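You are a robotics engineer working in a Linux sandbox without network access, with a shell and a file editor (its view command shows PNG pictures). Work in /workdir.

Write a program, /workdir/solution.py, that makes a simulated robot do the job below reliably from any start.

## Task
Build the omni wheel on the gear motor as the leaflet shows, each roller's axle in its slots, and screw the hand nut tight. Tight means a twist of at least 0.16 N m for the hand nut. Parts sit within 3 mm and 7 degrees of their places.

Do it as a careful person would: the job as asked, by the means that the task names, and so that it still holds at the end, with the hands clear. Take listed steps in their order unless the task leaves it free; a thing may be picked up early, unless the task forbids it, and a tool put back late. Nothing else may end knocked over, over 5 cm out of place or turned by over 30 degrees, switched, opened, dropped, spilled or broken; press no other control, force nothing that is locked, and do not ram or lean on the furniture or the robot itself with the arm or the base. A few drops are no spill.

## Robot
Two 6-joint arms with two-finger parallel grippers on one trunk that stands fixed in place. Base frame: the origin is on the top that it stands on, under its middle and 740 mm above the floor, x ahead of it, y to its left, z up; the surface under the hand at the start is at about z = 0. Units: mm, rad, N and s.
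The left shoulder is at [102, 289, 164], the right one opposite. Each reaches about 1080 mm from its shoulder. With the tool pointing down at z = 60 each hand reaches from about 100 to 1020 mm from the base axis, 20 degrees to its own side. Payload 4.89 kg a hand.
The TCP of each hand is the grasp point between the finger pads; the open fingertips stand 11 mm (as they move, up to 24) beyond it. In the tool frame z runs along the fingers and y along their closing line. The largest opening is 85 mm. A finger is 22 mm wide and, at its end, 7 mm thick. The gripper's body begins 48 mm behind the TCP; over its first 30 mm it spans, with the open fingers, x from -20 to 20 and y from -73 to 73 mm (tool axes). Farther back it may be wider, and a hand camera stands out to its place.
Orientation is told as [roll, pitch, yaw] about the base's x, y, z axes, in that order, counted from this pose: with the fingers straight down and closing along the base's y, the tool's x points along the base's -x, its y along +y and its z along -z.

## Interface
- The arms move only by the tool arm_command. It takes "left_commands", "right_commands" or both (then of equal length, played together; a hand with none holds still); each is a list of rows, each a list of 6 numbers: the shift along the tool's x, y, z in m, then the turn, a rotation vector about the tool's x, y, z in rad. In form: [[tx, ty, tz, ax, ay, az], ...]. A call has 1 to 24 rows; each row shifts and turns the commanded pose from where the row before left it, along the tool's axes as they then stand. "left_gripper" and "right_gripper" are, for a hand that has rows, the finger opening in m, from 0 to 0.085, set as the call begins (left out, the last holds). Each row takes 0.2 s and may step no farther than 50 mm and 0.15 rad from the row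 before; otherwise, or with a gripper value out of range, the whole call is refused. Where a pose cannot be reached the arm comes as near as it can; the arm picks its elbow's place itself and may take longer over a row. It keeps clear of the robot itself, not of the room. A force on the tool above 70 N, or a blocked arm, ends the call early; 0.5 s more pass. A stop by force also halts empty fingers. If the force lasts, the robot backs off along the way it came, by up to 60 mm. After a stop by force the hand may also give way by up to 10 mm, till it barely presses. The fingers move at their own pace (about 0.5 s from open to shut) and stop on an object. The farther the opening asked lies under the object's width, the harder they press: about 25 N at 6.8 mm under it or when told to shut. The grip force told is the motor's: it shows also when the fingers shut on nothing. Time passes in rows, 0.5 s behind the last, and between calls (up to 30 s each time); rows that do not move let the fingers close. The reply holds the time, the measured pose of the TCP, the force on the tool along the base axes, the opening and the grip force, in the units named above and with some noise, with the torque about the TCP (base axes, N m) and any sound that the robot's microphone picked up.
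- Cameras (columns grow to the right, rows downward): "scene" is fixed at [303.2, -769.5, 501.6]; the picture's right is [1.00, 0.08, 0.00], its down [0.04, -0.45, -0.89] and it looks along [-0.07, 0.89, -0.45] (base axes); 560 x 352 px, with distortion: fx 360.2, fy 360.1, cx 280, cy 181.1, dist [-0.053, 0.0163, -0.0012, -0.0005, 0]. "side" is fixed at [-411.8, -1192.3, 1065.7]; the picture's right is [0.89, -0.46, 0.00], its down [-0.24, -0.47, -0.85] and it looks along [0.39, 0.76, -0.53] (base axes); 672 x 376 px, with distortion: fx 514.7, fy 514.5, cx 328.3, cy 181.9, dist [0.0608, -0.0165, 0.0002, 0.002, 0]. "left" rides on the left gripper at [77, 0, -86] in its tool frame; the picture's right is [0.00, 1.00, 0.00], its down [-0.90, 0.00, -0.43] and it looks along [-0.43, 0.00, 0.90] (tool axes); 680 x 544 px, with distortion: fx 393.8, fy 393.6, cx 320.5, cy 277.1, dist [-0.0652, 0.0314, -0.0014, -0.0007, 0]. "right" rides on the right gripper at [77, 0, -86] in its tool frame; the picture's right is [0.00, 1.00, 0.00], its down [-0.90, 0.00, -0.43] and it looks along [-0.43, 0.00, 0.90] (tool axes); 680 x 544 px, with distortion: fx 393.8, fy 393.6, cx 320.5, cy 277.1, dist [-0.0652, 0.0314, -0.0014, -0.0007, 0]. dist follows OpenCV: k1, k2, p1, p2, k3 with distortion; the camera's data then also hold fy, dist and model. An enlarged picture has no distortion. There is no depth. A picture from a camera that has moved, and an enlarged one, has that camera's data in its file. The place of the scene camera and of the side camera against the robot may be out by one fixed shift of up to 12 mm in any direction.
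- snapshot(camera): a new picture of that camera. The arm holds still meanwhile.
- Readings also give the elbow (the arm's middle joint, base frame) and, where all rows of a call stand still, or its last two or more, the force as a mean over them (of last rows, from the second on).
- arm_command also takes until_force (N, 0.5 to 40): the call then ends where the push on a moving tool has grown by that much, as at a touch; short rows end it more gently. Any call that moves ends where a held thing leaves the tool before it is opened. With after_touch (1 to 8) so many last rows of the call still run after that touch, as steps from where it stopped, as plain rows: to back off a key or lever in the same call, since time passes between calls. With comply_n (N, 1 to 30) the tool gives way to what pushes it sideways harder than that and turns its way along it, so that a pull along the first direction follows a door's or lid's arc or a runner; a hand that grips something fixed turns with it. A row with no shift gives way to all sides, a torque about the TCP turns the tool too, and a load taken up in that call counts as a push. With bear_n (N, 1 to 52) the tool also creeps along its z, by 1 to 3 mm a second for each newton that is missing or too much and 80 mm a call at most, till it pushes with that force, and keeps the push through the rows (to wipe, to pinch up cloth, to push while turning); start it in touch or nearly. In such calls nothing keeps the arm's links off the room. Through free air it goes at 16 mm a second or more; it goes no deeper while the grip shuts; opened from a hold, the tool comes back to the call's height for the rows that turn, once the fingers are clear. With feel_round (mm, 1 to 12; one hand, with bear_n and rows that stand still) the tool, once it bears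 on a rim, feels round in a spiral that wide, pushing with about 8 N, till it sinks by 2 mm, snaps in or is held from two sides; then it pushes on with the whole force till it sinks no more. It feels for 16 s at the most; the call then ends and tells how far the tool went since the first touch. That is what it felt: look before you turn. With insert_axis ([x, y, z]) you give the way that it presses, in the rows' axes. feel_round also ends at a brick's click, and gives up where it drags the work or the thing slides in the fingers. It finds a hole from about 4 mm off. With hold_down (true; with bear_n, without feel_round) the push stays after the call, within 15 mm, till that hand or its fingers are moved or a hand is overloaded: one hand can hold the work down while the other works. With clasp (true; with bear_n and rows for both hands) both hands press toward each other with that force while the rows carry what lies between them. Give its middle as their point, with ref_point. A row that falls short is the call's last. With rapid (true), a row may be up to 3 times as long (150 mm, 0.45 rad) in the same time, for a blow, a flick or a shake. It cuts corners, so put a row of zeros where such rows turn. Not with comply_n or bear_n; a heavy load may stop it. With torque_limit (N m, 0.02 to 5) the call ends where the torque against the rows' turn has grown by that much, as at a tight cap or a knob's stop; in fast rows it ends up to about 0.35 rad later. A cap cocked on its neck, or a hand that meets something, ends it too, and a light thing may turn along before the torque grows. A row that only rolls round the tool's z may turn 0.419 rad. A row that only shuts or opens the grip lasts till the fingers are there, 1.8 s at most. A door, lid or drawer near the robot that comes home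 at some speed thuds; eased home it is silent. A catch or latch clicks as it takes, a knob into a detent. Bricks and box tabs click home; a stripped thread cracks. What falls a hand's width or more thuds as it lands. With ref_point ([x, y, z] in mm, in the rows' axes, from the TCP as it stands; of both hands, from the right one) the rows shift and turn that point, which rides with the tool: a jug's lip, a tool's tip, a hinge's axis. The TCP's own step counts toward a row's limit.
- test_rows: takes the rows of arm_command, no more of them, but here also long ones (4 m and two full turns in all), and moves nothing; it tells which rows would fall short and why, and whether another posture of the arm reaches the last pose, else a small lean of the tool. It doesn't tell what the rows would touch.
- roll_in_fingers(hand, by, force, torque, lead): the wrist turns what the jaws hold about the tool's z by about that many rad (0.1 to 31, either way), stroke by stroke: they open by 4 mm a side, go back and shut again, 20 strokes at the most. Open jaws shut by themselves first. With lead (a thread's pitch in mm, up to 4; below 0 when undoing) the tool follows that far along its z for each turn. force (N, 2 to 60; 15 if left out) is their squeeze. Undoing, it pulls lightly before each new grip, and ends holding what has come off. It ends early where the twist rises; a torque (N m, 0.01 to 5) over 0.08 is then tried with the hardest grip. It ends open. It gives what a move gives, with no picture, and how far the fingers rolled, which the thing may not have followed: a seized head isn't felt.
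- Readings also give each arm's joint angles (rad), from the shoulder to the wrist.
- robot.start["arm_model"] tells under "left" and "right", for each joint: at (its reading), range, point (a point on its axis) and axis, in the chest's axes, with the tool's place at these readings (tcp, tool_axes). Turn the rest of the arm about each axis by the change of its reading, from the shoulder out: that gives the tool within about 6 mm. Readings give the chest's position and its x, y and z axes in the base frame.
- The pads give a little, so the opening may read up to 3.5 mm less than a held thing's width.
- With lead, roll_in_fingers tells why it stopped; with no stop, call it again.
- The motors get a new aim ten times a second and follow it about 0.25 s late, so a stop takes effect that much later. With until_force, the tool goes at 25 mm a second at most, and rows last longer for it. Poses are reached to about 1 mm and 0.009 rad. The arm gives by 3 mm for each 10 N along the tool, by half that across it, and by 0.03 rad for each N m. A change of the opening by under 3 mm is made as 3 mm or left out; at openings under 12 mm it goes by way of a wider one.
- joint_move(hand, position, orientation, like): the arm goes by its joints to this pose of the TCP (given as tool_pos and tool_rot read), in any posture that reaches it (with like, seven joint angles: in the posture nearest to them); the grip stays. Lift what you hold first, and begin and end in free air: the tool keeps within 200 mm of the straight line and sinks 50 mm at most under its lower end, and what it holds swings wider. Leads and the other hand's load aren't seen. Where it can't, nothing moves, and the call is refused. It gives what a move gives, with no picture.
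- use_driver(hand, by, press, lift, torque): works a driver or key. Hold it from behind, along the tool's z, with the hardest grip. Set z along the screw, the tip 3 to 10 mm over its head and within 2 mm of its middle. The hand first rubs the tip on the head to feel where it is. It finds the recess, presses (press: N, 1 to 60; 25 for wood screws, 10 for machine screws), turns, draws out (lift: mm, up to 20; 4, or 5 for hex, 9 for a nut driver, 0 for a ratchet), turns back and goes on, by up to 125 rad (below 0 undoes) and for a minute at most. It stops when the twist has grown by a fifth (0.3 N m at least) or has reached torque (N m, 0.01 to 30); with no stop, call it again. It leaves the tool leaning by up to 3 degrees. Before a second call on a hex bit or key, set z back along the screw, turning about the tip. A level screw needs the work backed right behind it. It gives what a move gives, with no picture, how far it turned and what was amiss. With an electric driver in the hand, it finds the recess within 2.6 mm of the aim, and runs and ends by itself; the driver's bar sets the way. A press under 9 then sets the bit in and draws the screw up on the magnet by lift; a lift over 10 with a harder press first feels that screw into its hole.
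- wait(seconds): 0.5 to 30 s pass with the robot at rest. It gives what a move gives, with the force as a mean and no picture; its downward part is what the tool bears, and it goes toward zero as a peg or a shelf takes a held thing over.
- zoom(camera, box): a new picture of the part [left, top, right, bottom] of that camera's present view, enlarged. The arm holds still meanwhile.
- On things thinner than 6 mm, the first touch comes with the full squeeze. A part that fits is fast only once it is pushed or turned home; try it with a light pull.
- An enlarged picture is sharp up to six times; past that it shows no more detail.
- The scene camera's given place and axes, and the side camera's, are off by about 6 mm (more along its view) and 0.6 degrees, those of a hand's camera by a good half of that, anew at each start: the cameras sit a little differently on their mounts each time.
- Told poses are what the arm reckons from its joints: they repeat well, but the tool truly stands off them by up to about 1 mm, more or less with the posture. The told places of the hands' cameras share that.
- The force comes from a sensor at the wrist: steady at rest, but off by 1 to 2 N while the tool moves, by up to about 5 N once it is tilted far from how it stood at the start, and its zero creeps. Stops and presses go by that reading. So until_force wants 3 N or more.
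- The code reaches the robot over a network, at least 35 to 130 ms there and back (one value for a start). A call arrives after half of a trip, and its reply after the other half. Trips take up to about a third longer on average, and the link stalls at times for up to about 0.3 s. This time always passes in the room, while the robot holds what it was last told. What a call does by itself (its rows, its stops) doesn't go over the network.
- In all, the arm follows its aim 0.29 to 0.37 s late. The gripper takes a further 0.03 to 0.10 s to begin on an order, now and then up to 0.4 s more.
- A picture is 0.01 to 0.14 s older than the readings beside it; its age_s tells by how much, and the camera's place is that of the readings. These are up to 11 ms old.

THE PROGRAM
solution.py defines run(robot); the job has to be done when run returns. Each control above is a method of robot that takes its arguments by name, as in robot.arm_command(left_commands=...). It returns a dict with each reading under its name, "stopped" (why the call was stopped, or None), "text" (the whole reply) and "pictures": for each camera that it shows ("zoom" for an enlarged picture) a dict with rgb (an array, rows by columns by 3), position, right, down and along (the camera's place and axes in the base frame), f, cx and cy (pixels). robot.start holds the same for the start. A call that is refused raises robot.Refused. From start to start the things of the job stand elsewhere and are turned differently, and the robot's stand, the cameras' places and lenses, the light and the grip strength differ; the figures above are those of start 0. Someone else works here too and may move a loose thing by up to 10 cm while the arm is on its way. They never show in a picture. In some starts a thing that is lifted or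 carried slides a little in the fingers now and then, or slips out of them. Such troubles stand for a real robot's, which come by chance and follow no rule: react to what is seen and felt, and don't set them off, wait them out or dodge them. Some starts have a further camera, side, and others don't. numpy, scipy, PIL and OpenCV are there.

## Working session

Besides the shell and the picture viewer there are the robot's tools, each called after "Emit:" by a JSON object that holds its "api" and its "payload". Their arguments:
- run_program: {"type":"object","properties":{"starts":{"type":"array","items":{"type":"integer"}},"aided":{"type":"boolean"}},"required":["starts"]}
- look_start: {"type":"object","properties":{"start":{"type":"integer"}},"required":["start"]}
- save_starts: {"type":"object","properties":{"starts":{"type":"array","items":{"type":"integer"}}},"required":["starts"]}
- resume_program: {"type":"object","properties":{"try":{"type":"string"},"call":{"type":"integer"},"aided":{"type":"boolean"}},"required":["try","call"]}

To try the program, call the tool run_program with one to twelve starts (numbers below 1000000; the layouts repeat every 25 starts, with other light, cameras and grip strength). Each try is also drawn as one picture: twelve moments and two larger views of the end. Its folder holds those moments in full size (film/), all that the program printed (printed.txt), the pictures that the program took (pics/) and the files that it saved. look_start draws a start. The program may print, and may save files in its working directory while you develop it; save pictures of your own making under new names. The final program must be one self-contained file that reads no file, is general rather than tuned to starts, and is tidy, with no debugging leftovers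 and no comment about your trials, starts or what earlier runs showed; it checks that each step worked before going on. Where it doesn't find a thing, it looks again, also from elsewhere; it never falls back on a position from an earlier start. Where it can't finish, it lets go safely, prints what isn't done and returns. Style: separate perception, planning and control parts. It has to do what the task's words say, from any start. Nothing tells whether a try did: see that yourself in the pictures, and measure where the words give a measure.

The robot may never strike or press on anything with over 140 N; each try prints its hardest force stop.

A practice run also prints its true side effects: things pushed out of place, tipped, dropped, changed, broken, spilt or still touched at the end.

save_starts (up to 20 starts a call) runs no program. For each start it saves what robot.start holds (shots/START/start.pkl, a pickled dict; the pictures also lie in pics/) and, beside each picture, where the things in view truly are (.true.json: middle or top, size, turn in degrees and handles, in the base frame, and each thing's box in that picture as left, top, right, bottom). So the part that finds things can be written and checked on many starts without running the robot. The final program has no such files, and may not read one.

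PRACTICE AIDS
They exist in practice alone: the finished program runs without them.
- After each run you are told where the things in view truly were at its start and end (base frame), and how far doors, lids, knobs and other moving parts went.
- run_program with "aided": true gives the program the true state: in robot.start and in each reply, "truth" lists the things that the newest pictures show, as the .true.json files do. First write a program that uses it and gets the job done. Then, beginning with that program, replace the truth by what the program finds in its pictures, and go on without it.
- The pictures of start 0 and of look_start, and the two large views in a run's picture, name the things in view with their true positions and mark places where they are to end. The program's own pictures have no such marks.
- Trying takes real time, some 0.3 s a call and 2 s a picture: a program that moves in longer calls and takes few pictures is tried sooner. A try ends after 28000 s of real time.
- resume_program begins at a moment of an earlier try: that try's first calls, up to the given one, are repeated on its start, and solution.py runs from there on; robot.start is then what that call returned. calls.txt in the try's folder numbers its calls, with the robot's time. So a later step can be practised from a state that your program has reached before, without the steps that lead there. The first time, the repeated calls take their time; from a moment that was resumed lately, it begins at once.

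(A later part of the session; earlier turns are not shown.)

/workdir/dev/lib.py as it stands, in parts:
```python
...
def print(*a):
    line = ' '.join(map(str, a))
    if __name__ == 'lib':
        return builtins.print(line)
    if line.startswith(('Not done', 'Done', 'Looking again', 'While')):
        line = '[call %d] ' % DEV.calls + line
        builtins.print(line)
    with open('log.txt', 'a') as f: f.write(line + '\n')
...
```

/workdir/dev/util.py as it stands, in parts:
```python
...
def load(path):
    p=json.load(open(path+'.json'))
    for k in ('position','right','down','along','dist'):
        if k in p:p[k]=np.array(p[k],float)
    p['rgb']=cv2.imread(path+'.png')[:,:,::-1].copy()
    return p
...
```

View /workdir/runs/018_start18/film.png

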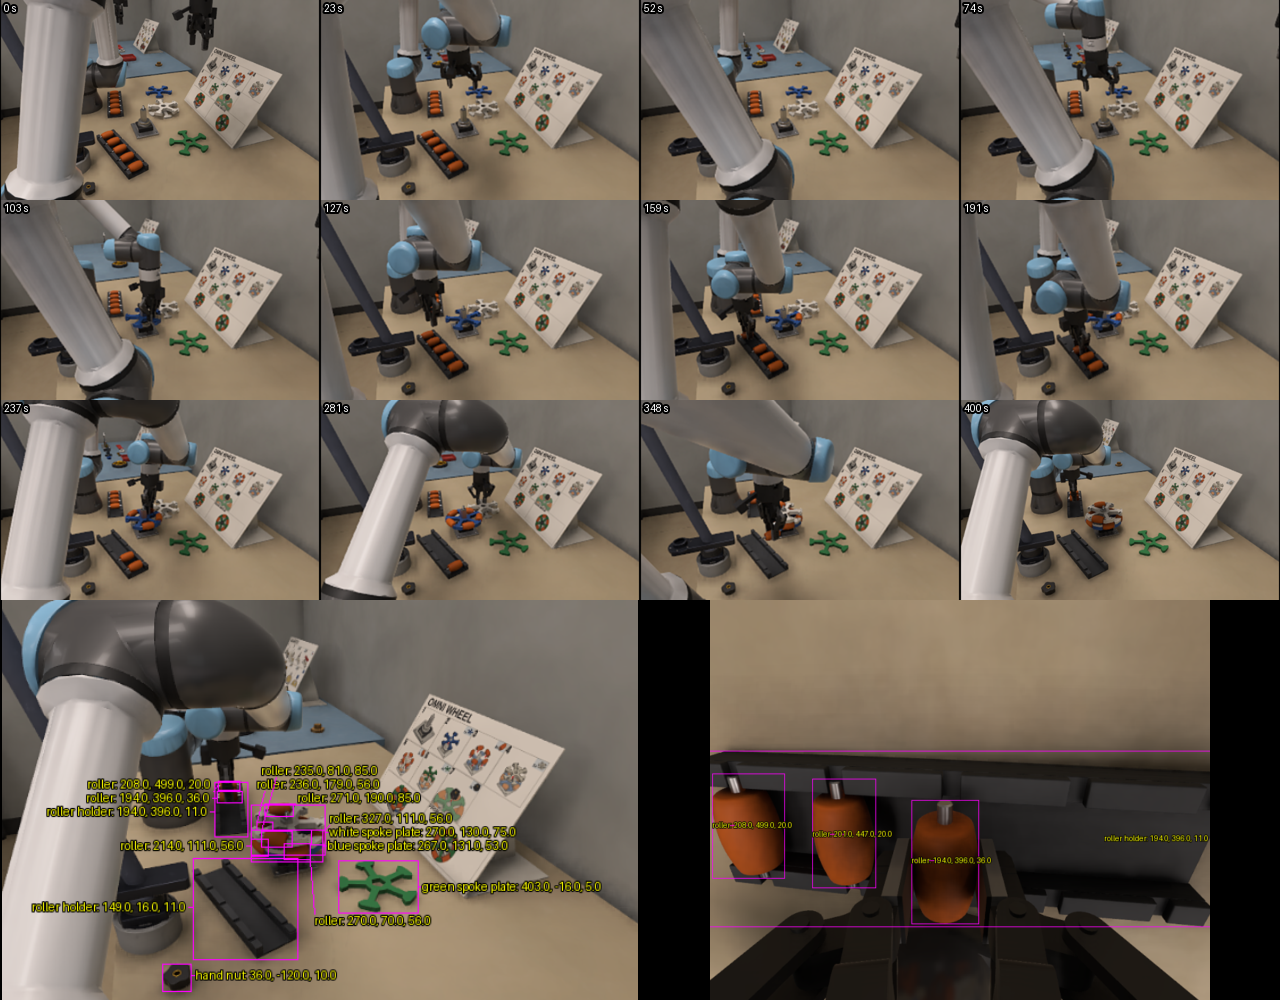

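```bash
cd /workdir; head -40 runs/018_start18/log.txt | cut -c1-200; sed -n 215,232p runs/018_start18/calls.txt | cut -c1-260; python3 - <<'E'
import pickle
s=pickle.load(open('shots/18/start.pkl','rb'))
import pprint; pprint.pprint(s['arm_model'],width=200,compact=True)
E
```

```text
calibrated (0.4 -0.5 3.9 | 0.2 0.0 -0.1) ['(270.3 131.1 -0.1 | 0.0 0.0 -0.1)', '(270.4 130.9 0.0 | 0.0 0.0 18.1)'] 0.9123266107592365
   blue plate (450.4 466.5 0.0 | 0.0 0.0 39.1)
   white plate (398.6 252.8 0.0 | 0.0 0.0 50.1)
   green plate (402.3 -11.9 0.0 | 0.0 0.0 50.5)
   hand nut (32.7 -119.1 0.0 | 0.0 0.0 29.6)
   roller (164.4 -34.0 20.0 | 0.0 0.0 16.9)
   roller (135.5 65.6 20.0 | 0.0 0.0 17.5)
   roller (150.0 15.8 20.0 | 0.0 0.0 17.2)
   roller (180.3 -85.8 20.0 | 0.0 0.0 16.8)
   roller (179.8 292.5 20.0 | 0.0 0.0 171.9)
   roller (202.4 445.9 20.0 | 0.0 0.0 172.5)
   roller (205.5 501.9 20.0 | 0.0 0.0 173.1)
   roller (195.2 394.9 20.0 | 0.0 0.0 172.6)
   roller (117.6 118.7 20.0 | 0.0 0.0 17.4)
   roller (186.4 343.7 20.0 | 0.0 0.0 172.1)
   roller holder (193.9 395.4 0.0 | 0.0 0.0 172.3)
   roller holder (150.0 16.5 0.0 | 0.0 0.0 16.3)
== step 0 call 27 t 46.0
calibrated left (-4.5 0.9 -3.5 | -0.0 0.3 -0.3) ['(268.5 130.3 -0.8 | 0.0 0.0 0.1)', '(268.5 130.0 -0.4 | 0.0 0.0 17.7)'] 0.9263825947909403
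   grip 21.0 -> 20.7 0.0 [ 0.7  0.2 -0.5]
grasp blue plate left (482.7 445.6 27.0 | 0.0 0.0 -32.9) 0.5 2.0 76.2
   close look (450.4 466.5 0.0 | 0.0 0.0 39.1) (448.1 464.7 -0.4 | 0.0 0.0 39.2) 0.93
   grip 0 -> 13.7 23.7 [0.3 0.3 0.5]
   setting (293.2 99.8 73.1 | 0.1 -0.1 -53.9) 5.211152076583211
   held (-0.6 -1.0 -0.1 | -0.1 0.1 0.3) 0.96 1
   held (-0.2 0.1 -0.2 | 0.1 -0.1 -0.1) 0.95 1
   note: 104.5 stopped in row 7 (left hand): TOUCH | at (294.2 100.6 73.0 | 0.1 -0.4 -53.9) [0.2 0.4 0.8] [-0.05, 0.06, 0.0] 13.7
   down 0.2 (0.9 0.5 -0.0 | 0.1 -0.2 -0.2) [0.2 0.4 0.8] [-0.05, 0.06, 0.0]
   grip 20.2 -> 19.6 0.0 [0.5 0.3 0.4]
   seated blue plate (0.6 0.3 -0.5 | 0.1 0.1 0.1) 0.95 1.00
== step 1 call 59 t 108.6
   grip 36.2 -> 36.4 0.1 [ 0.4 -0.2  0.7]
grasp roller right (135.5 65.6 35.9 | 0.0 0.0 17.5) 0.5 2.0 121.9
   off aim (135.5 65.6 120.9 | 0.0 0.0 17.5) at (137.4 67.1 119.7 | 0.0 -0.2 17.1) [-0.1  0.   0.2]
   close look (135.5 65.6 20.0 | 0.0 0.0 17.5) (135.8 66.0 20.0 | 0.0 0.0 16.5) 0.92
   grip 0 -> 27.7 23.9 [ 0.6 -1.9  0.4]
   setting (330.5 111.6 70.9 | 6.9 -0.3 72.1) 3.19100696474246
   held (-0.7 -0.4 0.9 | 0.0 -1.2 0.1) 0.86 1
   plate (270.8 130.8 45.7 | 0.0 0.0 -54.2) 0.90
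   down -2.0 (0.3 -0.3 -1.9 | 0.3 0.0 0.1) [ 0.6 -0.7  0.5] [0.09, 0.23, 0.02]
215 363.0 s arm_command
216 364.3 s arm_command
217 364.3 s zoom
218 365.9 s arm_command
219 366.0 s test_rows
220 366.1 s test_rows
221 366.1 s test_rows
222 366.2 s test_rows
223 369.1 s arm_command
224 369.2 s zoom
225 369.3 s test_rows
226 370.6 s arm_command
227 373.5 s arm_command
228 375.0 s arm_command
229 376.3 s arm_command
230 377.2 s arm_command
231 378.1 s arm_command
232 378.9 s arm_command
{'left': {'at': [-1.26624, -0.14835, 0.0, 1.70344, 1.55544, 1.57062, -1.26659],
          'axis': [[0.0, 0.0, -1.0], [-0.954, 0.2998, 0.0], [0.0, 0.0, 0.0], [-0.954, 0.2998, 0.0], [0.954, -0.2998, 0.0], [0.2998, 0.954, 0.0003], [-0.0003, -0.0003, 1.0]],
          'point': [[60.0, 420.0, 0.0], [191.7, 378.6, 0.0], [191.7, 378.6, 0.0], [47.8, 358.0, 420.4], [165.4, 731.9, 426.5], [286.5, 693.8, 426.5], [316.5, 789.2, 326.6]],
          'range': [[-2.96706, 2.96706], [-1.65806, 1.95477], [0.0, 0.0], [0.03491, 2.86234], [-1.15192, 4.76475], [-2.96706, 2.96706], [-3.05433, 3.05433]],
          'slides': [False, False, False, False, False, False, False],
          'tcp': [316.6, 789.3, 184.5],
          'tool_axes': [[-1.0, 0.0002, -0.0003], [0.0002, 1.0, 0.0003], [0.0003, 0.0003, -1.0]]},
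 'right': {'at': [0.68749, 0.3468, 0.0, 1.18072, 1.52786, 1.57115, 0.68714],
           'axis': [[0.0, 0.0, 1.0], [-0.6346, 0.7728, 0.0], [0.0, 0.0, 0.0], [-0.6346, 0.7728, 0.0], [0.6346, -0.7728, 0.0], [-0.7728, -0.6346, -0.0003], [0.0005, -0.0001, -1.0]],
           'point': [[60.0, -420.0, 0.0], [-27.6, -313.4, 0.0], [-27.6, -313.4, 0.0], [167.2, -322.9, 399.7], [469.9, -74.4, 416.6], [389.3, 23.8, 416.6], [466.6, 87.2, 316.7]],
           'range': [[-2.96706, 2.96706], [-1.65806, 1.95477], [0.0, 0.0], [0.03491, 2.86234], [-1.15192, 4.76475], [-2.96706, 2.96706], [-3.05433, 3.05433]],
           'slides': [False, False, False, False, False, False, False],
           'tcp': [466.7, 87.2, 174.6],
           'tool_axes': [[-1.0, -0.0004, -0.0005], [-0.0004, 1.0, -0.0001], [0.0005, -0.0001, -1.0]]}}
```

```bash
cd /workdir; grep -n -B4 -A18 "Looking again" runs/018_start9/log.txt | cut -c1-170 | head -120; head -20 runs/018_start9/log.txt; ls runs/018_start9 | grep pick
```

```text
80-== step 5 call 135 t 218.9
81-   grip 36.2 -> 37.2 0.0 [-0.6 -0.3 -0.5]
82-grasp roller right (100.2 -29.9 35.9 | 0.0 0.0 -0.1) 0.5 2.0 220.5
83-   close look (100.2 -29.9 20.0 | 0.0 0.0 -0.1) (100.6 -26.8 19.8 | 0.0 0.0 1.1) 0.58
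84:[call 139] Looking again: the roller isn't where it was seen.
85-   plate (270.6 78.4 45.1 | -0.2 -0.0 17.9) 0.93
86-   seated roller (-0.9 -0.7 -0.8 | -0.1 -0.1 0.2) 0.80 1.00
87-   seated roller (-0.3 0.5 -0.7 | -0.0 -0.5 0.0) 0.89 1.00
88-   seated roller (0.2 -0.3 -1.0 | 0.1 -0.1 0.1) 0.83 1.00
89-   seated roller (-0.7 0.0 -0.8 | -0.2 0.3 -0.2) 0.88 1.00
90-   seated roller (0.2 0.1 0.3 | 0.2 -0.1 2.4) 0.23 0.00
91-inspected 5 [('roller', '(236.4 118.0 70.0 | 0.0 0.0 34.1)'), ('roller', '(321.0 58.1 70.9 | 0.0 0.0 69.0)')]
92-   white plate (418.2 132.8 0.0 | 0.0 0.0 16.3)
93-   green plate (438.7 -160.5 0.0 | 0.0 0.0 64.5)
94-   hand nut (344.3 -331.2 0.0 | 0.0 0.0 9.0)
95-   roller (236.4 118.0 70.0 | 0.0 0.0 34.1)
96-   roller (321.0 58.1 70.9 | 0.0 0.0 69.0)
97-   roller (190.1 358.6 20.0 | 0.0 0.0 169.3)
98-   roller (170.7 257.5 20.0 | 0.0 0.0 169.5)
99-   roller (101.1 -26.6 20.0 | 0.0 0.0 3.1)
100-   roller (180.1 308.1 20.0 | 0.0 0.0 169.3)
101-   roller holder (168.8 256.6 0.0 | 0.0 0.0 169.0)
102-   roller holder (99.1 -30.0 0.0 | 0.0 0.0 0.8)
103-== step 5 call 154 t 245.2
104-   grip 36.2 -> 36.3 0.0 [-0.5 -0.9 -1. ]
105-grasp roller right (101.1 -26.6 35.9 | 0.0 0.0 3.1) 0.5 2.0 248.6
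106-   close look (101.1 -26.6 20.0 | 0.0 0.0 3.1) (100.6 -27.0 20.1 | 0.0 0.0 0.8) 0.66
107:[call 158] Looking again: the roller isn't where it was seen.
108-   plate (270.4 78.3 45.0 | -0.2 -0.0 17.9) 0.92
109-   seated roller (-0.9 -0.8 -0.9 | -0.1 -0.1 0.2) 0.80 1.00
110-   seated roller (-0.3 0.5 -0.6 | -0.0 -0.4 0.0) 0.92 1.00
111-   seated roller (0.2 -0.3 -1.0 | 0.1 -0.0 0.1) 0.83 1.00
112-   seated roller (-0.7 0.0 -0.8 | -0.2 0.3 -0.2) 0.89 1.00
113-   seated roller (0.1 0.1 0.3 | 0.2 -0.4 2.4) 0.25 0.00
114-inspected 5 [('roller', '(236.3 117.8 70.0 | 0.0 0.0 34.0)')]
115-   white plate (418.1 132.9 0.0 | 0.0 0.0 16.2)
116-   green plate (438.1 -161.0 0.0 | 0.0 0.0 64.7)
117-   hand nut (344.1 -331.7 0.0 | 0.0 0.0 9.2)
118-   roller (236.3 117.8 70.0 | 0.0 0.0 34.0)
119-   roller (189.9 358.6 20.0 | 0.0 0.0 169.4)
120-   roller (167.5 255.0 20.0 | 0.0 0.0 171.3)
121-   roller (99.0 -30.4 20.0 | 0.0 0.0 1.5)
122-   roller (178.8 308.2 20.0 | 0.0 0.0 169.2)
123-   roller (100.3 -135.3 20.0 | 0.0 0.0 1.2)
124-   roller holder (168.7 256.5 0.0 | 0.0 0.0 169.0)
125-   roller holder (98.8 -30.5 0.0 | 0.0 0.0 0.8)
126-== step 5 call 173 t 275.1
127-   grip 36.2 -> 36.0 0.1 [-1.1 -0.6 -0.6]
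128-grasp roller right (99.0 -30.4 35.9 | 0.0 0.0 1.5) 0.5 2.0 278.5
129-   close look (99.0 -30.4 20.0 | 0.0 0.0 1.5) (100.9 -26.8 20.2 | 0.0 0.0 0.8) 0.60
130:[call 177] Looking again: the roller isn't where it was seen.
131-   plate (270.6 78.5 45.0 | -0.2 -0.1 17.9) 0.94
132-   seated roller (-0.9 -0.7 -0.8 | -0.1 -0.2 0.3) 0.81 1.00
133-   seated roller (-0.2 0.5 -0.6 | -0.1 -0.5 -0.0) 0.90 1.00
134-   seated roller (0.2 -0.3 -1.0 | 0.2 -0.2 0.1) 0.81 1.00
135-   seated roller (-0.8 0.0 -0.9 | -0.2 0.4 -0.2) 0.87 1.00
136-   seated roller (0.1 0.1 0.4 | 0.2 -0.1 2.4) 0.21 0.00
137-inspected 5 [('roller', '(236.4 118.0 69.9 | 0.0 0.0 34.1)')]
138-   white plate (418.0 132.8 0.0 | 0.0 0.0 16.3)
139-   green plate (438.2 -160.7 0.0 | 0.0 0.0 64.6)
140-   hand nut (344.1 -331.4 0.0 | 0.0 0.0 9.0)
141-   roller (236.4 118.0 69.9 | 0.0 0.0 34.1)
142-   roller (102.2 -81.9 20.0 | 0.0 0.0 0.6)
143-   roller (190.2 358.8 20.0 | 0.0 0.0 169.5)
144-   roller (102.3 -25.2 20.0 | 0.0 0.0 4.1)
145-   roller (100.0 -135.0 20.0 | 0.0 0.0 0.9)
146-   roller (167.7 254.4 20.0 | 0.0 0.0 171.2)
147-   roller holder (98.9 -30.2 0.0 | 0.0 0.0 0.8)
148-   roller holder (168.9 256.7 0.0 | 0.0 0.0 169.0)
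149-== step 5 call 192 t 304.3
150-   grip 36.2 -> 36.0 0.1 [-0.2 -0.4 -0.4]
151-grasp roller right (102.3 -25.2 35.9 | 0.0 0.0 4.1) 0.5 2.0 307.6
152-   close look (102.3 -25.2 20.0 | 0.0 0.0 4.1) (100.5 -26.7 20.2 | 0.0 0.0 0.8) 0.63
153:[call 196] Looking again: the roller isn't where it was seen.
154-   plate (270.5 78.2 45.1 | -0.2 -0.0 17.9) 0.93
155-   seated roller (-0.9 -0.8 -0.8 | -0.1 -0.0 0.1) 0.82 1.00
156-   seated roller (-0.2 0.5 -0.6 | -0.0 -0.5 0.0) 0.90 1.00
157-   seated roller (0.2 -0.3 -1.0 | 0.2 -0.0 0.1) 0.80 1.00
158-   seated roller (-0.8 -0.0 -0.9 | -0.2 0.4 -0.2) 0.87 1.00
159-   seated roller (0.1 1.4 0.1 | 0.2 -0.6 -0.0) 0.26 0.00
160-inspected 5 [('roller', '(236.3 117.7 70.0 | 0.0 0.0 34.2)')]
161-   white plate (418.0 132.7 0.0 | 0.0 0.0 16.2)
162-   green plate (438.4 -160.5 0.0 | 0.0 0.0 64.5)
163-   hand nut (344.2 -331.8 0.0 | 0.0 0.0 8.5)
164-   roller (236.3 117.7 70.0 | 0.0 0.0 34.2)
165-   roller (190.1 358.3 20.0 | 0.0 0.0 169.3)
166-   roller (98.2 -29.9 20.0 | 0.0 0.0 0.9)
167-   roller (167.7 254.7 20.0 | 0.0 0.0 171.3)
168-   roller (99.4 -135.1 20.0 | 0.0 0.0 0.4)
169-   roller (178.8 308.0 20.0 | 0.0 0.0 169.1)
170-   roller holder (168.8 256.3 0.0 | 0.0 0.0 169.0)
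171-   roller holder (98.9 -30.2 0.0 | 0.0 0.0 0.9)
172-== step 5 call 211 t 333.2
173-   grip 36.2 -> 36.0 0.1 [-0.6 -0.7 -0.3]
174-grasp roller right (98.2 -29.9 35.9 | 0.0 0.0 0.9) 0.5 2.0 336.6
175-   close look (98.2 -29.9 20.0 | 0.0 0.0 0.9) (100.8 -26.7 20.2 | 0.0 0.0 0.7) 0.58
176:[call 215] Looking again: the roller isn't where it was seen.
177-   plate (270.7 78.5 45.1 | -0.2 -0.0 17.9) 0.94
178-   seated roller (-0.9 -0.7 -0.8 | -0.1 -0.1 0.1) 0.79 1.00
179-   seated roller (-0.2 0.5 -0.6 | -0.0 -0.6 -0.0) 0.90 1.00
180-   seated roller (0.2 -0.3 -1.0 | 0.2 0.0 0.0) 0.83 1.00
181-   seated roller (-0.8 0.0 -0.9 | -0.2 0.4 -0.2) 0.87 1.00
182-   seated roller (0.2 0.1 0.3 | 0.2 -0.1 2.3) 0.24 0.00
183-inspected 5 [('roller', '(236.5 118.0 70.2 | 0.0 0.0 34.1)')]
184-   white plate (418.1 133.0 0.0 | 0.0 0.0 16.3)
185-   green plate (438.2 -160.9 0.0 | 0.0 0.0 64.7)
186-   hand nut (344.1 -331.9 0.0 | 0.0 0.0 8.8)
187-   roller (236.5 118.0 70.2 | 0.0 0.0 34.1)
188-   roller (189.7 359.0 20.0 | 0.0 0.0 169.5)
189-   roller (102.1 -82.1 20.0 | 0.0 0.0 0.5)
190-   roller (180.0 308.2 20.0 | 0.0 0.0 169.2)
191-   roller (170.3 257.4 20.0 | 0.0 0.0 169.1)
192-   roller (100.4 -135.2 20.0 | 0.0 0.0 0.7)
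193-   roller holder (168.8 256.7 0.0 | 0.0 0.0 169.0)
194-   roller holder (98.8 -30.3 0.0 | 0.0 0.0 0.9)
--
279-   grip 36.2 -> 37.2 0.1 [-0.2  0.  -0.1]
280-   off aim (420.0 420.0 420.0 | 0.0 0.0 20.7) at (421.0 423.5 420.0 | -0.2 0.1 20.8) [-0.1  0.2  1.2]
281-calibrated left (-0.3 2.3 -7.2 | -0.2 0.2 -0.0) ['(269.9 80.9 59.9 | -0.1 -0.2 17.4)'] 0.9145537637753001
282-   grip 36.2 -> 36.3 0.1 [-0.2  0.4  1.1]
calibrated (0.2 2.2 0.7 | 0.2 0.0 0.1) ['(270.7 73.0 0.1 | 0.0 0.0 -0.0)', '(271.1 73.3 0.0 | 0.0 0.0 18.2)'] 0.38028037779394896
calibrated (3.0 -2.4 -1.0 | -0.2 0.4 0.2) ['(270.6 78.4 -0.6 | 0.0 0.0 0.0)', '(270.5 78.6 -0.3 | 0.0 0.0 18.3)'] 0.8571032196501478
   blue plate (332.9 356.8 0.0 | 0.0 0.0 8.4)
   white plate (418.2 133.0 0.0 | 0.0 0.0 16.3)
   green plate (438.3 -160.6 0.0 | 0.0 0.0 64.7)
   hand nut (344.3 -331.5 0.0 | 0.0 0.0 9.0)
   roller (158.5 203.7 20.0 | 0.0 0.0 167.1)
   roller (100.2 -29.9 20.0 | 0.0 0.0 -0.1)
   roller (151.1 149.0 20.0 | 0.0 0.0 166.9)
   roller (101.2 20.6 20.0 | 0.0 0.0 -0.7)
   roller (170.2 257.5 20.0 | 0.0 0.0 169.5)
   roller (189.6 359.0 20.0 | 0.0 0.0 169.5)
   roller (180.5 308.0 20.0 | 0.0 0.0 169.4)
   roller (102.1 -78.1 20.0 | 0.0 0.0 2.7)
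   roller (100.8 -134.9 20.0 | 0.0 0.0 1.0)
   roller (95.4 76.0 20.0 | 0.0 0.0 1.4)
   roller holder (168.9 256.6 0.0 | 0.0 0.0 169.0)
   roller holder (98.9 -30.0 0.0 | 0.0 0.0 0.8)
== step 0 call 39 t 67.1
   grip 21.0 -> 20.7 0.0 [-0.4 -0.9  0.4]
dbg_043_pick.jpg
dbg_064_pick.jpg
dbg_083_pick.jpg
dbg_101_pick.jpg
dbg_120_pick.jpg
dbg_139_pick.jpg
dbg_158_pick.jpg
dbg_177_pick.jpg
dbg_196_pick.jpg
dbg_215_pick.jpg
dbg_234_pick.jpg
dbg_255_pick.jpg
dbg_275_pick.jpg
dbg_293_pick.jpg
dbg_312_pick.jpg
dbg_330_pick.jpg
dbg_380_pick.jpg
dbg_398_pick.jpg
dbg_418_pick.jpg
dbg_438_pick.jpg
```

```bash
cd /workdir; cat dev/mont.py; sed -n 20,80p runs/018_start9/log.txt | cut -c1-170; python3 - <<'E'
import json,glob
for f in glob.glob('shots/9/pics/*scene*.true.json'):
    d=json.load(open(f))
    for t in (d if isinstance(d,list) else d.get('things',d)): print({k:v for k,v in t.items() if k in('name','middle','turn','top','size')})
E
python3 dev/mont.py v/m.png runs/018_start9/dbg_139_pick.jpg runs/018_start9/dbg_120_pick.jpg runs/018_start9/dbg_234_pick.jpg runs/018_start9/dbg_380_pick.jpg
```

```text
import sys, numpy as np, cv2
# mont.py out cols scale [rot] files...
out=sys.argv[1];cols=int(sys.argv[2]);sc=float(sys.argv[3]);files=sys.argv[4:]
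rot=False
if files[0]=='rot': rot=True;files=files[1:]
ims=[]
for f in files:
    i=cv2.imread(f)
    if rot:i=i[::-1,::-1].copy()
    i=cv2.resize(i,None,fx=sc,fy=sc,interpolation=cv2.INTER_AREA if sc<1 else cv2.INTER_CUBIC)
    cv2.putText(i,f.split('/')[-1][:-4],(4,14),0,0.5,(0,255,255),1)
    ims.append(i)
H=max(i.shape[0] for i in ims);W=max(i.shape[1] for i in ims)
rows=(len(ims)+cols-1)//cols
M=np.zeros((rows*H,cols*W,3),np.uint8)
for k,i in enumerate(ims):M[k//cols*H:k//cols*H+i.shape[0],k%cols*W:k%cols*W+i.shape[1]]=i
cv2.imwrite(out,M)
   grip 21.0 -> 20.7 0.0 [-0.4 -0.9  0.4]
grasp blue plate right (371.0 362.4 27.0 | 0.0 0.0 8.4) 0.5 2.0 70.3
   close look (332.9 356.8 0.0 | 0.0 0.0 8.4) (331.6 357.8 -1.3 | 0.0 0.0 8.3) 0.89
   grip 0 -> 13.5 32.6 [-0.8 -0.8  0.2]
   setting (307.1 90.9 73.3 | -0.1 0.0 18.2) 5.618422540327341
   held (1.0 -0.4 -0.9 | -0.0 -2.9 0.4) 0.95 1
   held (-0.3 -0.3 -0.2 | -0.0 -0.1 -0.0) 0.95 1
   note: 96.0 stopped in row 7 (right hand): TOUCH | at (308.3 91.9 71.6 | -0.1 2.9 18.6) [-0.5 -0.6  0.2] [0.09, -0.09, -0.02] 13.5
   down -0.5 (-0.2 -0.2 -0.6 | 0.0 -0.1 0.1) [-0.5 -0.6  0.2] [0.09, -0.09, -0.02]
   grip 20.0 -> 19.5 0.1 [-0.5 -0.6 -0.2]
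   seated blue plate (0.2 -0.2 -1.1 | -0.1 -0.2 0.0) 0.90 1.00
== step 1 call 60 t 99.9
   grip 36.2 -> 36.3 0.1 [-0.4 -0.6 -1. ]
grasp roller right (151.1 149.0 35.9 | 0.0 0.0 -13.1) 0.5 2.0 101.6
   close look (151.1 149.0 20.0 | 0.0 0.0 166.9) (151.2 150.0 19.8 | 0.0 0.0 170.5) 0.19
   searched (149.4 156.6 19.8 | 0.0 0.0 169.1) 0.89
   grip 0 -> 27.6 33.4 [-1.  -0.7  0.6]
   setting (307.3 129.1 70.5 | 6.9 0.1 144.2) 3.236164941403434
   held (0.6 -0.8 0.4 | 0.0 -0.9 -0.5) 0.93 1
   plate (270.4 79.2 45.7 | -0.4 0.1 18.3) 0.93
   down -1.9 (-0.2 -0.5 -1.8 | -0.2 -0.1 -0.1) [ 0.  -0.6  0.7] [0.07, -0.01, -0.02]
   grip 34.1 -> 33.9 0.0 [-0.1 -0.4  0.2]
   plate (270.0 78.7 45.7 | -0.5 0.1 18.0) 0.95
   seated roller (-0.2 0.4 -0.9 | -0.4 -0.6 0.0) 0.86 1.00
== step 2 call 79 t 131.0
   grip 36.2 -> 37.2 0.1 [-0.5 -0.4 -0.7]
grasp roller right (158.5 203.7 35.9 | 0.0 0.0 167.1) 0.5 2.0 132.4
   close look (158.5 203.7 20.0 | 0.0 0.0 167.1) (158.8 208.0 19.5 | 0.0 0.0 169.0) 0.87
   grip 0 -> 27.6 32.4 [-0.5 -0.5  0.8]
   setting (209.1 59.0 70.7 | -13.7 0.5 108.3) 3.5854201968026675
   held (-0.8 -0.3 0.1 | -0.0 0.1 -0.4) 0.92 1
   plate (270.6 79.1 45.8 | -0.2 -0.1 17.9) 0.94
   down -0.9 (0.6 0.2 -0.8 | -0.2 -0.1 0.1) [-0.9  0.2  1.1] [-0.03, -0.09, -0.02]
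   grip 34.1 -> 33.9 0.0 [-0.5  0.2  0. ]
   plate (270.9 78.9 45.5 | -0.2 -0.1 17.9) 0.95
   seated roller (-0.5 0.8 -0.7 | -0.1 0.5 -0.0) 0.82 1.00
== step 3 call 97 t 156.8
   grip 36.2 -> 37.2 0.0 [-0.6  0.4 -0.8]
grasp roller right (95.4 76.0 35.9 | 0.0 0.0 1.4) 0.5 2.0 158.3
   close look (95.4 76.0 20.0 | 0.0 0.0 1.4) (98.7 77.5 20.1 | 0.0 0.0 0.9) 0.87
   grip 0 -> 27.6 33.0 [-0.2 -1.   1.1]
   setting (331.5 58.8 70.6 | 13.6 0.2 71.6) 3.4347197758949672
   held (0.3 -0.6 0.5 | 0.0 -0.6 0.3) 0.85 1
   plate (269.9 78.6 44.9 | -0.2 0.1 18.0) 0.92
   down -1.2 (-0.1 -0.2 -1.2 | 0.1 0.0 -0.1) [ 0.3 -1.   1. ] [0.09, -0.01, -0.01]
   grip 34.1 -> 33.9 0.1 [-0.1 -0.6 -0.2]
   plate (269.6 78.4 44.6 | -0.3 0.1 18.1) 0.94
   seated roller (0.1 0.8 -0.6 | 0.1 -0.4 0.2) 0.88 1.00
== step 4 call 115 t 186.2
   grip 36.2 -> 37.2 0.3 [-0.5 -0.9 -0.4]
grasp roller right (101.2 20.6 35.9 | 0.0 0.0 179.3) 0.5 2.0 187.7
   close look (101.2 20.6 20.0 | 0.0 0.0 -0.7) (99.6 25.7 19.7 | 0.0 0.0 1.0) 0.89
   grip 0 -> 27.6 32.7 [-0.6 -0.5  0.7]
   setting (233.1 129.1 69.9 | -7.2 0.1 36.1) 3.13228946485739
   held (-0.7 -0.8 0.3 | -0.0 0.2 -0.0) 0.86 1
   plate (270.6 78.5 45.6 | -0.3 -0.2 18.0) 0.92
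   down -1.6 (0.7 0.2 -1.6 | 0.2 -0.1 0.1) [-0.5 -0.8  2.7] [0.05, -0.06, 0.01]
   grip 34.1 -> 33.9 0.0 [-0.3 -0.4  0.4]
   plate (271.1 78.6 45.5 | -0.1 -0.3 17.9) 0.94
   seated roller (-0.5 0.7 -0.4 | -0.2 0.7 0.2) 0.86 1.00
== step 5 call 135 t 218.9
{'name': 'blue spoke plate', 'size': [140.0, 146.0, 14.0]}
{'name': 'roller', 'size': [28.0, 28.0, 60.0]}
{'name': 'roller', 'size': [28.0, 28.0, 60.0]}
{'name': 'roller', 'size': [28.0, 28.0, 60.0]}
{'name': 'roller', 'size': [28.0, 28.0, 60.0]}
{'name': 'roller', 'size': [28.0, 28.0, 60.0]}
{'name': 'white spoke plate', 'size': [146.0, 146.0, 29.0]}
{'name': 'roller', 'size': [28.0, 28.0, 60.0]}
{'name': 'roller', 'size': [28.0, 28.0, 60.0]}
{'name': 'roller', 'size': [28.0, 28.0, 60.0]}
{'name': 'roller', 'size': [28.0, 28.0, 60.0]}
{'name': 'roller', 'size': [28.0, 28.0, 60.0]}
{'name': 'green spoke plate', 'size': [140.0, 146.0, 10.0]}
{'name': 'hand nut', 'size': [37.0, 39.0, 19.0]}
{'name': 'leaflet', 'size': [420.0, 193.0, 265.0]}Traceback (most recent call last):
  File "/workdir/dev/mont.py", line 3, in <module>
    out=sys.argv[1];cols=int(sys.argv[2]);sc=float(sys.argv[3]);files=sys.argv[4:]
                         ~~~^^^^^^^^^^^^^
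ValueError: invalid literal for int() with base 10: 'runs/018_start9/dbg_139_pick.jpg'
```

```bash
cd /workdir; python3 dev/mont.py v/m.png 2 0.9 runs/018_start9/dbg_139_pick.jpg runs/018_start9/dbg_120_pick.jpg runs/018_start9/dbg_234_pick.jpg runs/018_start9/dbg_380_pick.jpg; python3 - <<'E'
import json,glob
for f in glob.glob('shots/9/pics/*scene*.true.json'):
    d=json.load(open(f))
    for t in (d if isinstance(d,list) else d.get('things',d)): print(t)
E
ls runs/018_start9/pics | head -30; sed -n 1,42p runs/018_start9/calls.txt | awk '{printf "%s:%s ", $1,$4}'
```

```text
{'name': 'blue spoke plate', 'centre': [335.0, 359.0, 7.0], 'size': [140.0, 146.0, 14.0], 'yaw': -172.0, 'tilt': 0, 'foot_top_z': [0.0, 14.0], 'box': [288, 192, 329, 206]}
{'name': 'roller', 'centre': [189.0, 362.0, 20.0], 'size': [28.0, 28.0, 60.0], 'yaw': -101.0, 'tilt': 90, 'foot_top_z': [3.0, 37.0], 'box': [259, 190, 276, 197]}
{'name': 'roller', 'centre': [179.0, 311.0, 20.0], 'size': [28.0, 28.0, 60.0], 'yaw': -101.0, 'tilt': 90, 'foot_top_z': [3.0, 37.0], 'box': [254, 194, 271, 201]}
{'name': 'roller', 'centre': [169.0, 260.0, 20.0], 'size': [28.0, 28.0, 60.0], 'yaw': -101.0, 'tilt': 90, 'foot_top_z': [3.0, 37.0], 'box': [249, 197, 266, 205]}
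{'name': 'roller', 'centre': [159.0, 209.0, 20.0], 'size': [28.0, 28.0, 60.0], 'yaw': -101.0, 'tilt': 90, 'foot_top_z': [3.0, 37.0], 'box': [242, 201, 261, 209]}
{'name': 'roller', 'centre': [149.0, 158.0, 20.0], 'size': [28.0, 28.0, 60.0], 'yaw': -101.0, 'tilt': 90, 'foot_top_z': [3.0, 37.0], 'box': [236, 205, 255, 214]}
{'name': 'white spoke plate', 'centre': [418.0, 135.0, 15.0], 'size': [146.0, 146.0, 29.0], 'yaw': -92.0, 'tilt': 0, 'foot_top_z': [0.0, 29.0], 'box': [309, 205, 358, 228]}
{'name': 'roller', 'centre': [98.0, 79.0, 20.0], 'size': [28.0, 28.0, 60.0], 'yaw': -89.0, 'tilt': 90, 'foot_top_z': [3.0, 37.0], 'box': [213, 211, 234, 221]}
{'name': 'roller', 'centre': [99.0, 27.0, 20.0], 'size': [28.0, 28.0, 60.0], 'yaw': -89.0, 'tilt': 90, 'foot_top_z': [3.0, 37.0], 'box': [209, 217, 230, 226]}
{'name': 'roller', 'centre': [100.0, -25.0, 20.0], 'size': [28.0, 28.0, 60.0], 'yaw': -89.0, 'tilt': 90, 'foot_top_z': [3.0, 37.0], 'box': [204, 222, 226, 232]}
{'name': 'roller', 'centre': [101.0, -77.0, 20.0], 'size': [28.0, 28.0, 60.0], 'yaw': -89.0, 'tilt': 90, 'foot_top_z': [3.0, 37.0], 'box': [199, 228, 222, 238]}
{'name': 'roller', 'centre': [101.0, -131.0, 20.0], 'size': [28.0, 28.0, 60.0], 'yaw': -89.0, 'tilt': 90, 'foot_top_z': [3.0, 37.0], 'box': [194, 234, 218, 246]}
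{'name': 'green spoke plate', 'centre': [436.0, -160.0, 5.0], 'size': [140.0, 146.0, 10.0], 'yaw': -116.0, 'tilt': 0, 'foot_top_z': [0.0, 10.0], 'box': [311, 242, 372, 268]}
{'name': 'hand nut', 'centre': [343.0, -327.0, 10.0], 'size': [37.0, 39.0, 19.0], 'yaw': -64.0, 'tilt': 0, 'foot_top_z': [0.0, 19.0], 'box': [288, 273, 307, 289]}
{'name': 'leaflet', 'centre': [624.0, 177.0, 133.0], 'size': [420.0, 193.0, 265.0], 'yaw': -84.0, 'tilt': 0, 'foot_top_z': [0.0, 265.0], 'box': [359, 124, 459, 241]}
000_left.json
000_left.png
000_right.json
000_right.png
000_scene.json
000_scene.png
000_side.json
000_side.png
007_right.json
007_right.png
010_zoom.json
010_zoom.png
012_zoom.json
012_zoom.png
015_zoom.json
015_zoom.png
017_zoom.json
017_zoom.png
022_right.json
022_right.png
024_zoom.json
024_zoom.png
027_zoom.json
027_zoom.png
029_zoom.json
029_zoom.png
032_zoom.json
032_zoom.png
037_right.json
037_right.png
1:arm_command 2:arm_command 3:arm_command 4:test_rows 5:arm_command 6:snapshot 7:arm_command 8:zoom 9:arm_command 10:zoom 11:arm_command 12:zoom 13:arm_command 14:zoom 15:test_rows 16:arm_command 17:arm_command 18:snapshot 19:arm_command 20:zoom 21:arm_command 22:zoom 23:arm_command 24:zoom 25:arm_command 26:zoom 27:test_rows 28:arm_command 29:arm_command 30:snapshot 31:test_rows 32:arm_command 33:snapshot 34:test_rows 35:arm_command 36:snapshot 37:test_rows 38:arm_command 39:snapshot 40:arm_command 41:test_rows 42:arm_command 
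```

View /workdir/v/m.png

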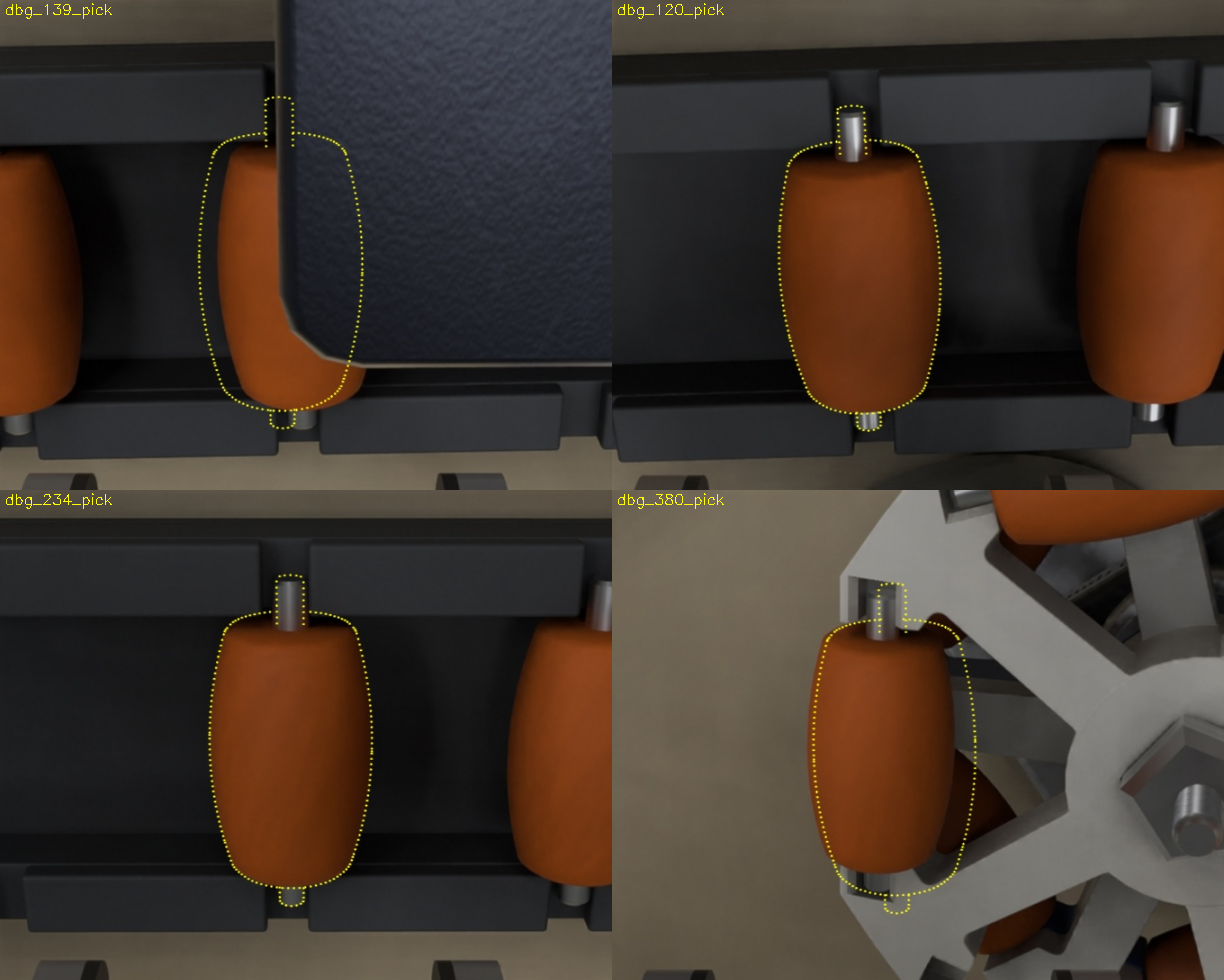

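```bash
cd /workdir; P=runs/018_start9/pics; python3 dev/mont.py v/m.png 4 0.5 $P/007_right.png $P/010_zoom.png $P/012_zoom.png $P/015_zoom.png $P/017_zoom.png $P/022_right.png $P/024_zoom.png $P/027_zoom.png $P/029_zoom.png $P/032_zoom.png $P/000_side.png $P/000_scene.png; grep -n "down\|plate" runs/018_start9/log.txt | sed -n '/down 3/,+3p' | cut -c1-200; grep -n -A12 "grasp white\|grasp green" runs/018_start9/log.txt | cut -c1-200
```

```text
353:   down 3.5 (-0.2 0.1 3.5 | -0.2 0.1 0.1) [-0.8  0.1  1.2] [0.05, -0.03, 0.0]
355:   down 3.3 (-0.6 -0.1 3.3 | -0.2 0.1 0.1) [-0.6  0.1  1.2] [0.03, -0.04, -0.01]
359:   down 3.1 (-0.2 -0.1 3.1 | -0.0 0.1 0.0) [-0.6  0.8  0.9] [-0.04, 0.03, -0.01]
361:   down 1.2 (-0.8 -0.6 1.2 | -0.0 0.1 0.0) [-1.   1.2  0. ] [0.0, 0.04, -0.02]
217:grasp white plate right (441.7 163.4 38.0 | 0.0 0.0 52.3) 0.5 2.0 404.4
218-   close look (418.1 133.0 0.0 | 0.0 0.0 16.3) (417.4 133.8 -0.9 | 0.0 0.0 16.2) 0.92
219-   grip 0 -> 13.5 32.7 [ 0.1 -0.6  0.2]
220-   setting (293.1 110.1 97.5 | 0.0 -0.1 54.0) 6.85446930436407
221-   held (0.0 -0.6 -0.2 | 0.2 0.1 0.5) 0.96 1
222-   held (-0.1 0.2 -0.1 | -0.0 0.0 -0.0) 0.95 1
223-   note: 427.6 stopped in row 24 (right hand): TOUCH | at (292.7 110.8 97.5 | 0.1 -0.2 54.5) [-0.6 -0.3 -1.2] [0.1, -0.12, -0.01] 13.5
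224-   down 0.3 (0.2 0.5 0.3 | -0.1 -0.0 0.0) [-0.6 -0.3 -1.2] [0.1, -0.12, -0.01]
225-   grip 20.0 -> 19.5 0.1 [-0.5 -0.2  0.5]
226-   seated white plate (0.4 0.4 -0.3 | -0.2 -0.0 0.0) 0.93 1.00
227-== step 7 call 271 t 431.7
228-   grip 36.2 -> 36.9 0.0 [-0.8 -0.5 -0.5]
229-grasp roller right (102.1 -82.1 35.9 | 0.0 0.0 0.5) 0.5 2.0 433.5
--
336:grasp green plate right (469.6 -143.5 27.0 | 0.0 0.0 28.6) 0.5 2.0 687.6
337-   close look (438.2 -160.7 0.0 | 0.0 0.0 64.6) (437.3 -159.0 -0.8 | 0.0 0.0 64.5) 0.92
338-   grip 0 -> 13.5 32.1 [-0.9 -0.1  1.5]
339-   setting (292.2 107.2 115.3 | 0.1 0.0 53.0) 1.5370569300575383
340-   held (0.0 -0.9 -0.7 | 0.1 0.1 0.6) 0.97 1
341-   held (0.2 0.2 0.1 | -0.1 0.0 -0.0) 0.97 1
342-   down 0.5 (-0.0 0.3 0.5 | -0.2 -0.0 0.1) [-1.1 -1.1  5.6] [-0.07, -0.01, -0.01]
343-   grip 20.0 -> 19.5 0.0 [-0.2  0.   1.2]
344-   seated green plate (0.3 0.1 -0.0 | -0.2 0.0 0.1) 0.91 1.00
345-== step 13 call 434 t 714.5
346-   grip 44.5 -> 44.4 0.1 [-0.3 -0.2  0.1]
347-grasp hand nut right (344.4 -329.9 30.1 | 0.0 0.0 -9.3) 0.5 2.0 716.5
348-   close look (344.2 -331.4 0.0 | 0.0 0.0 8.7) (342.6 -329.0 -0.3 | 0.0 0.0 8.5) 0.99
```

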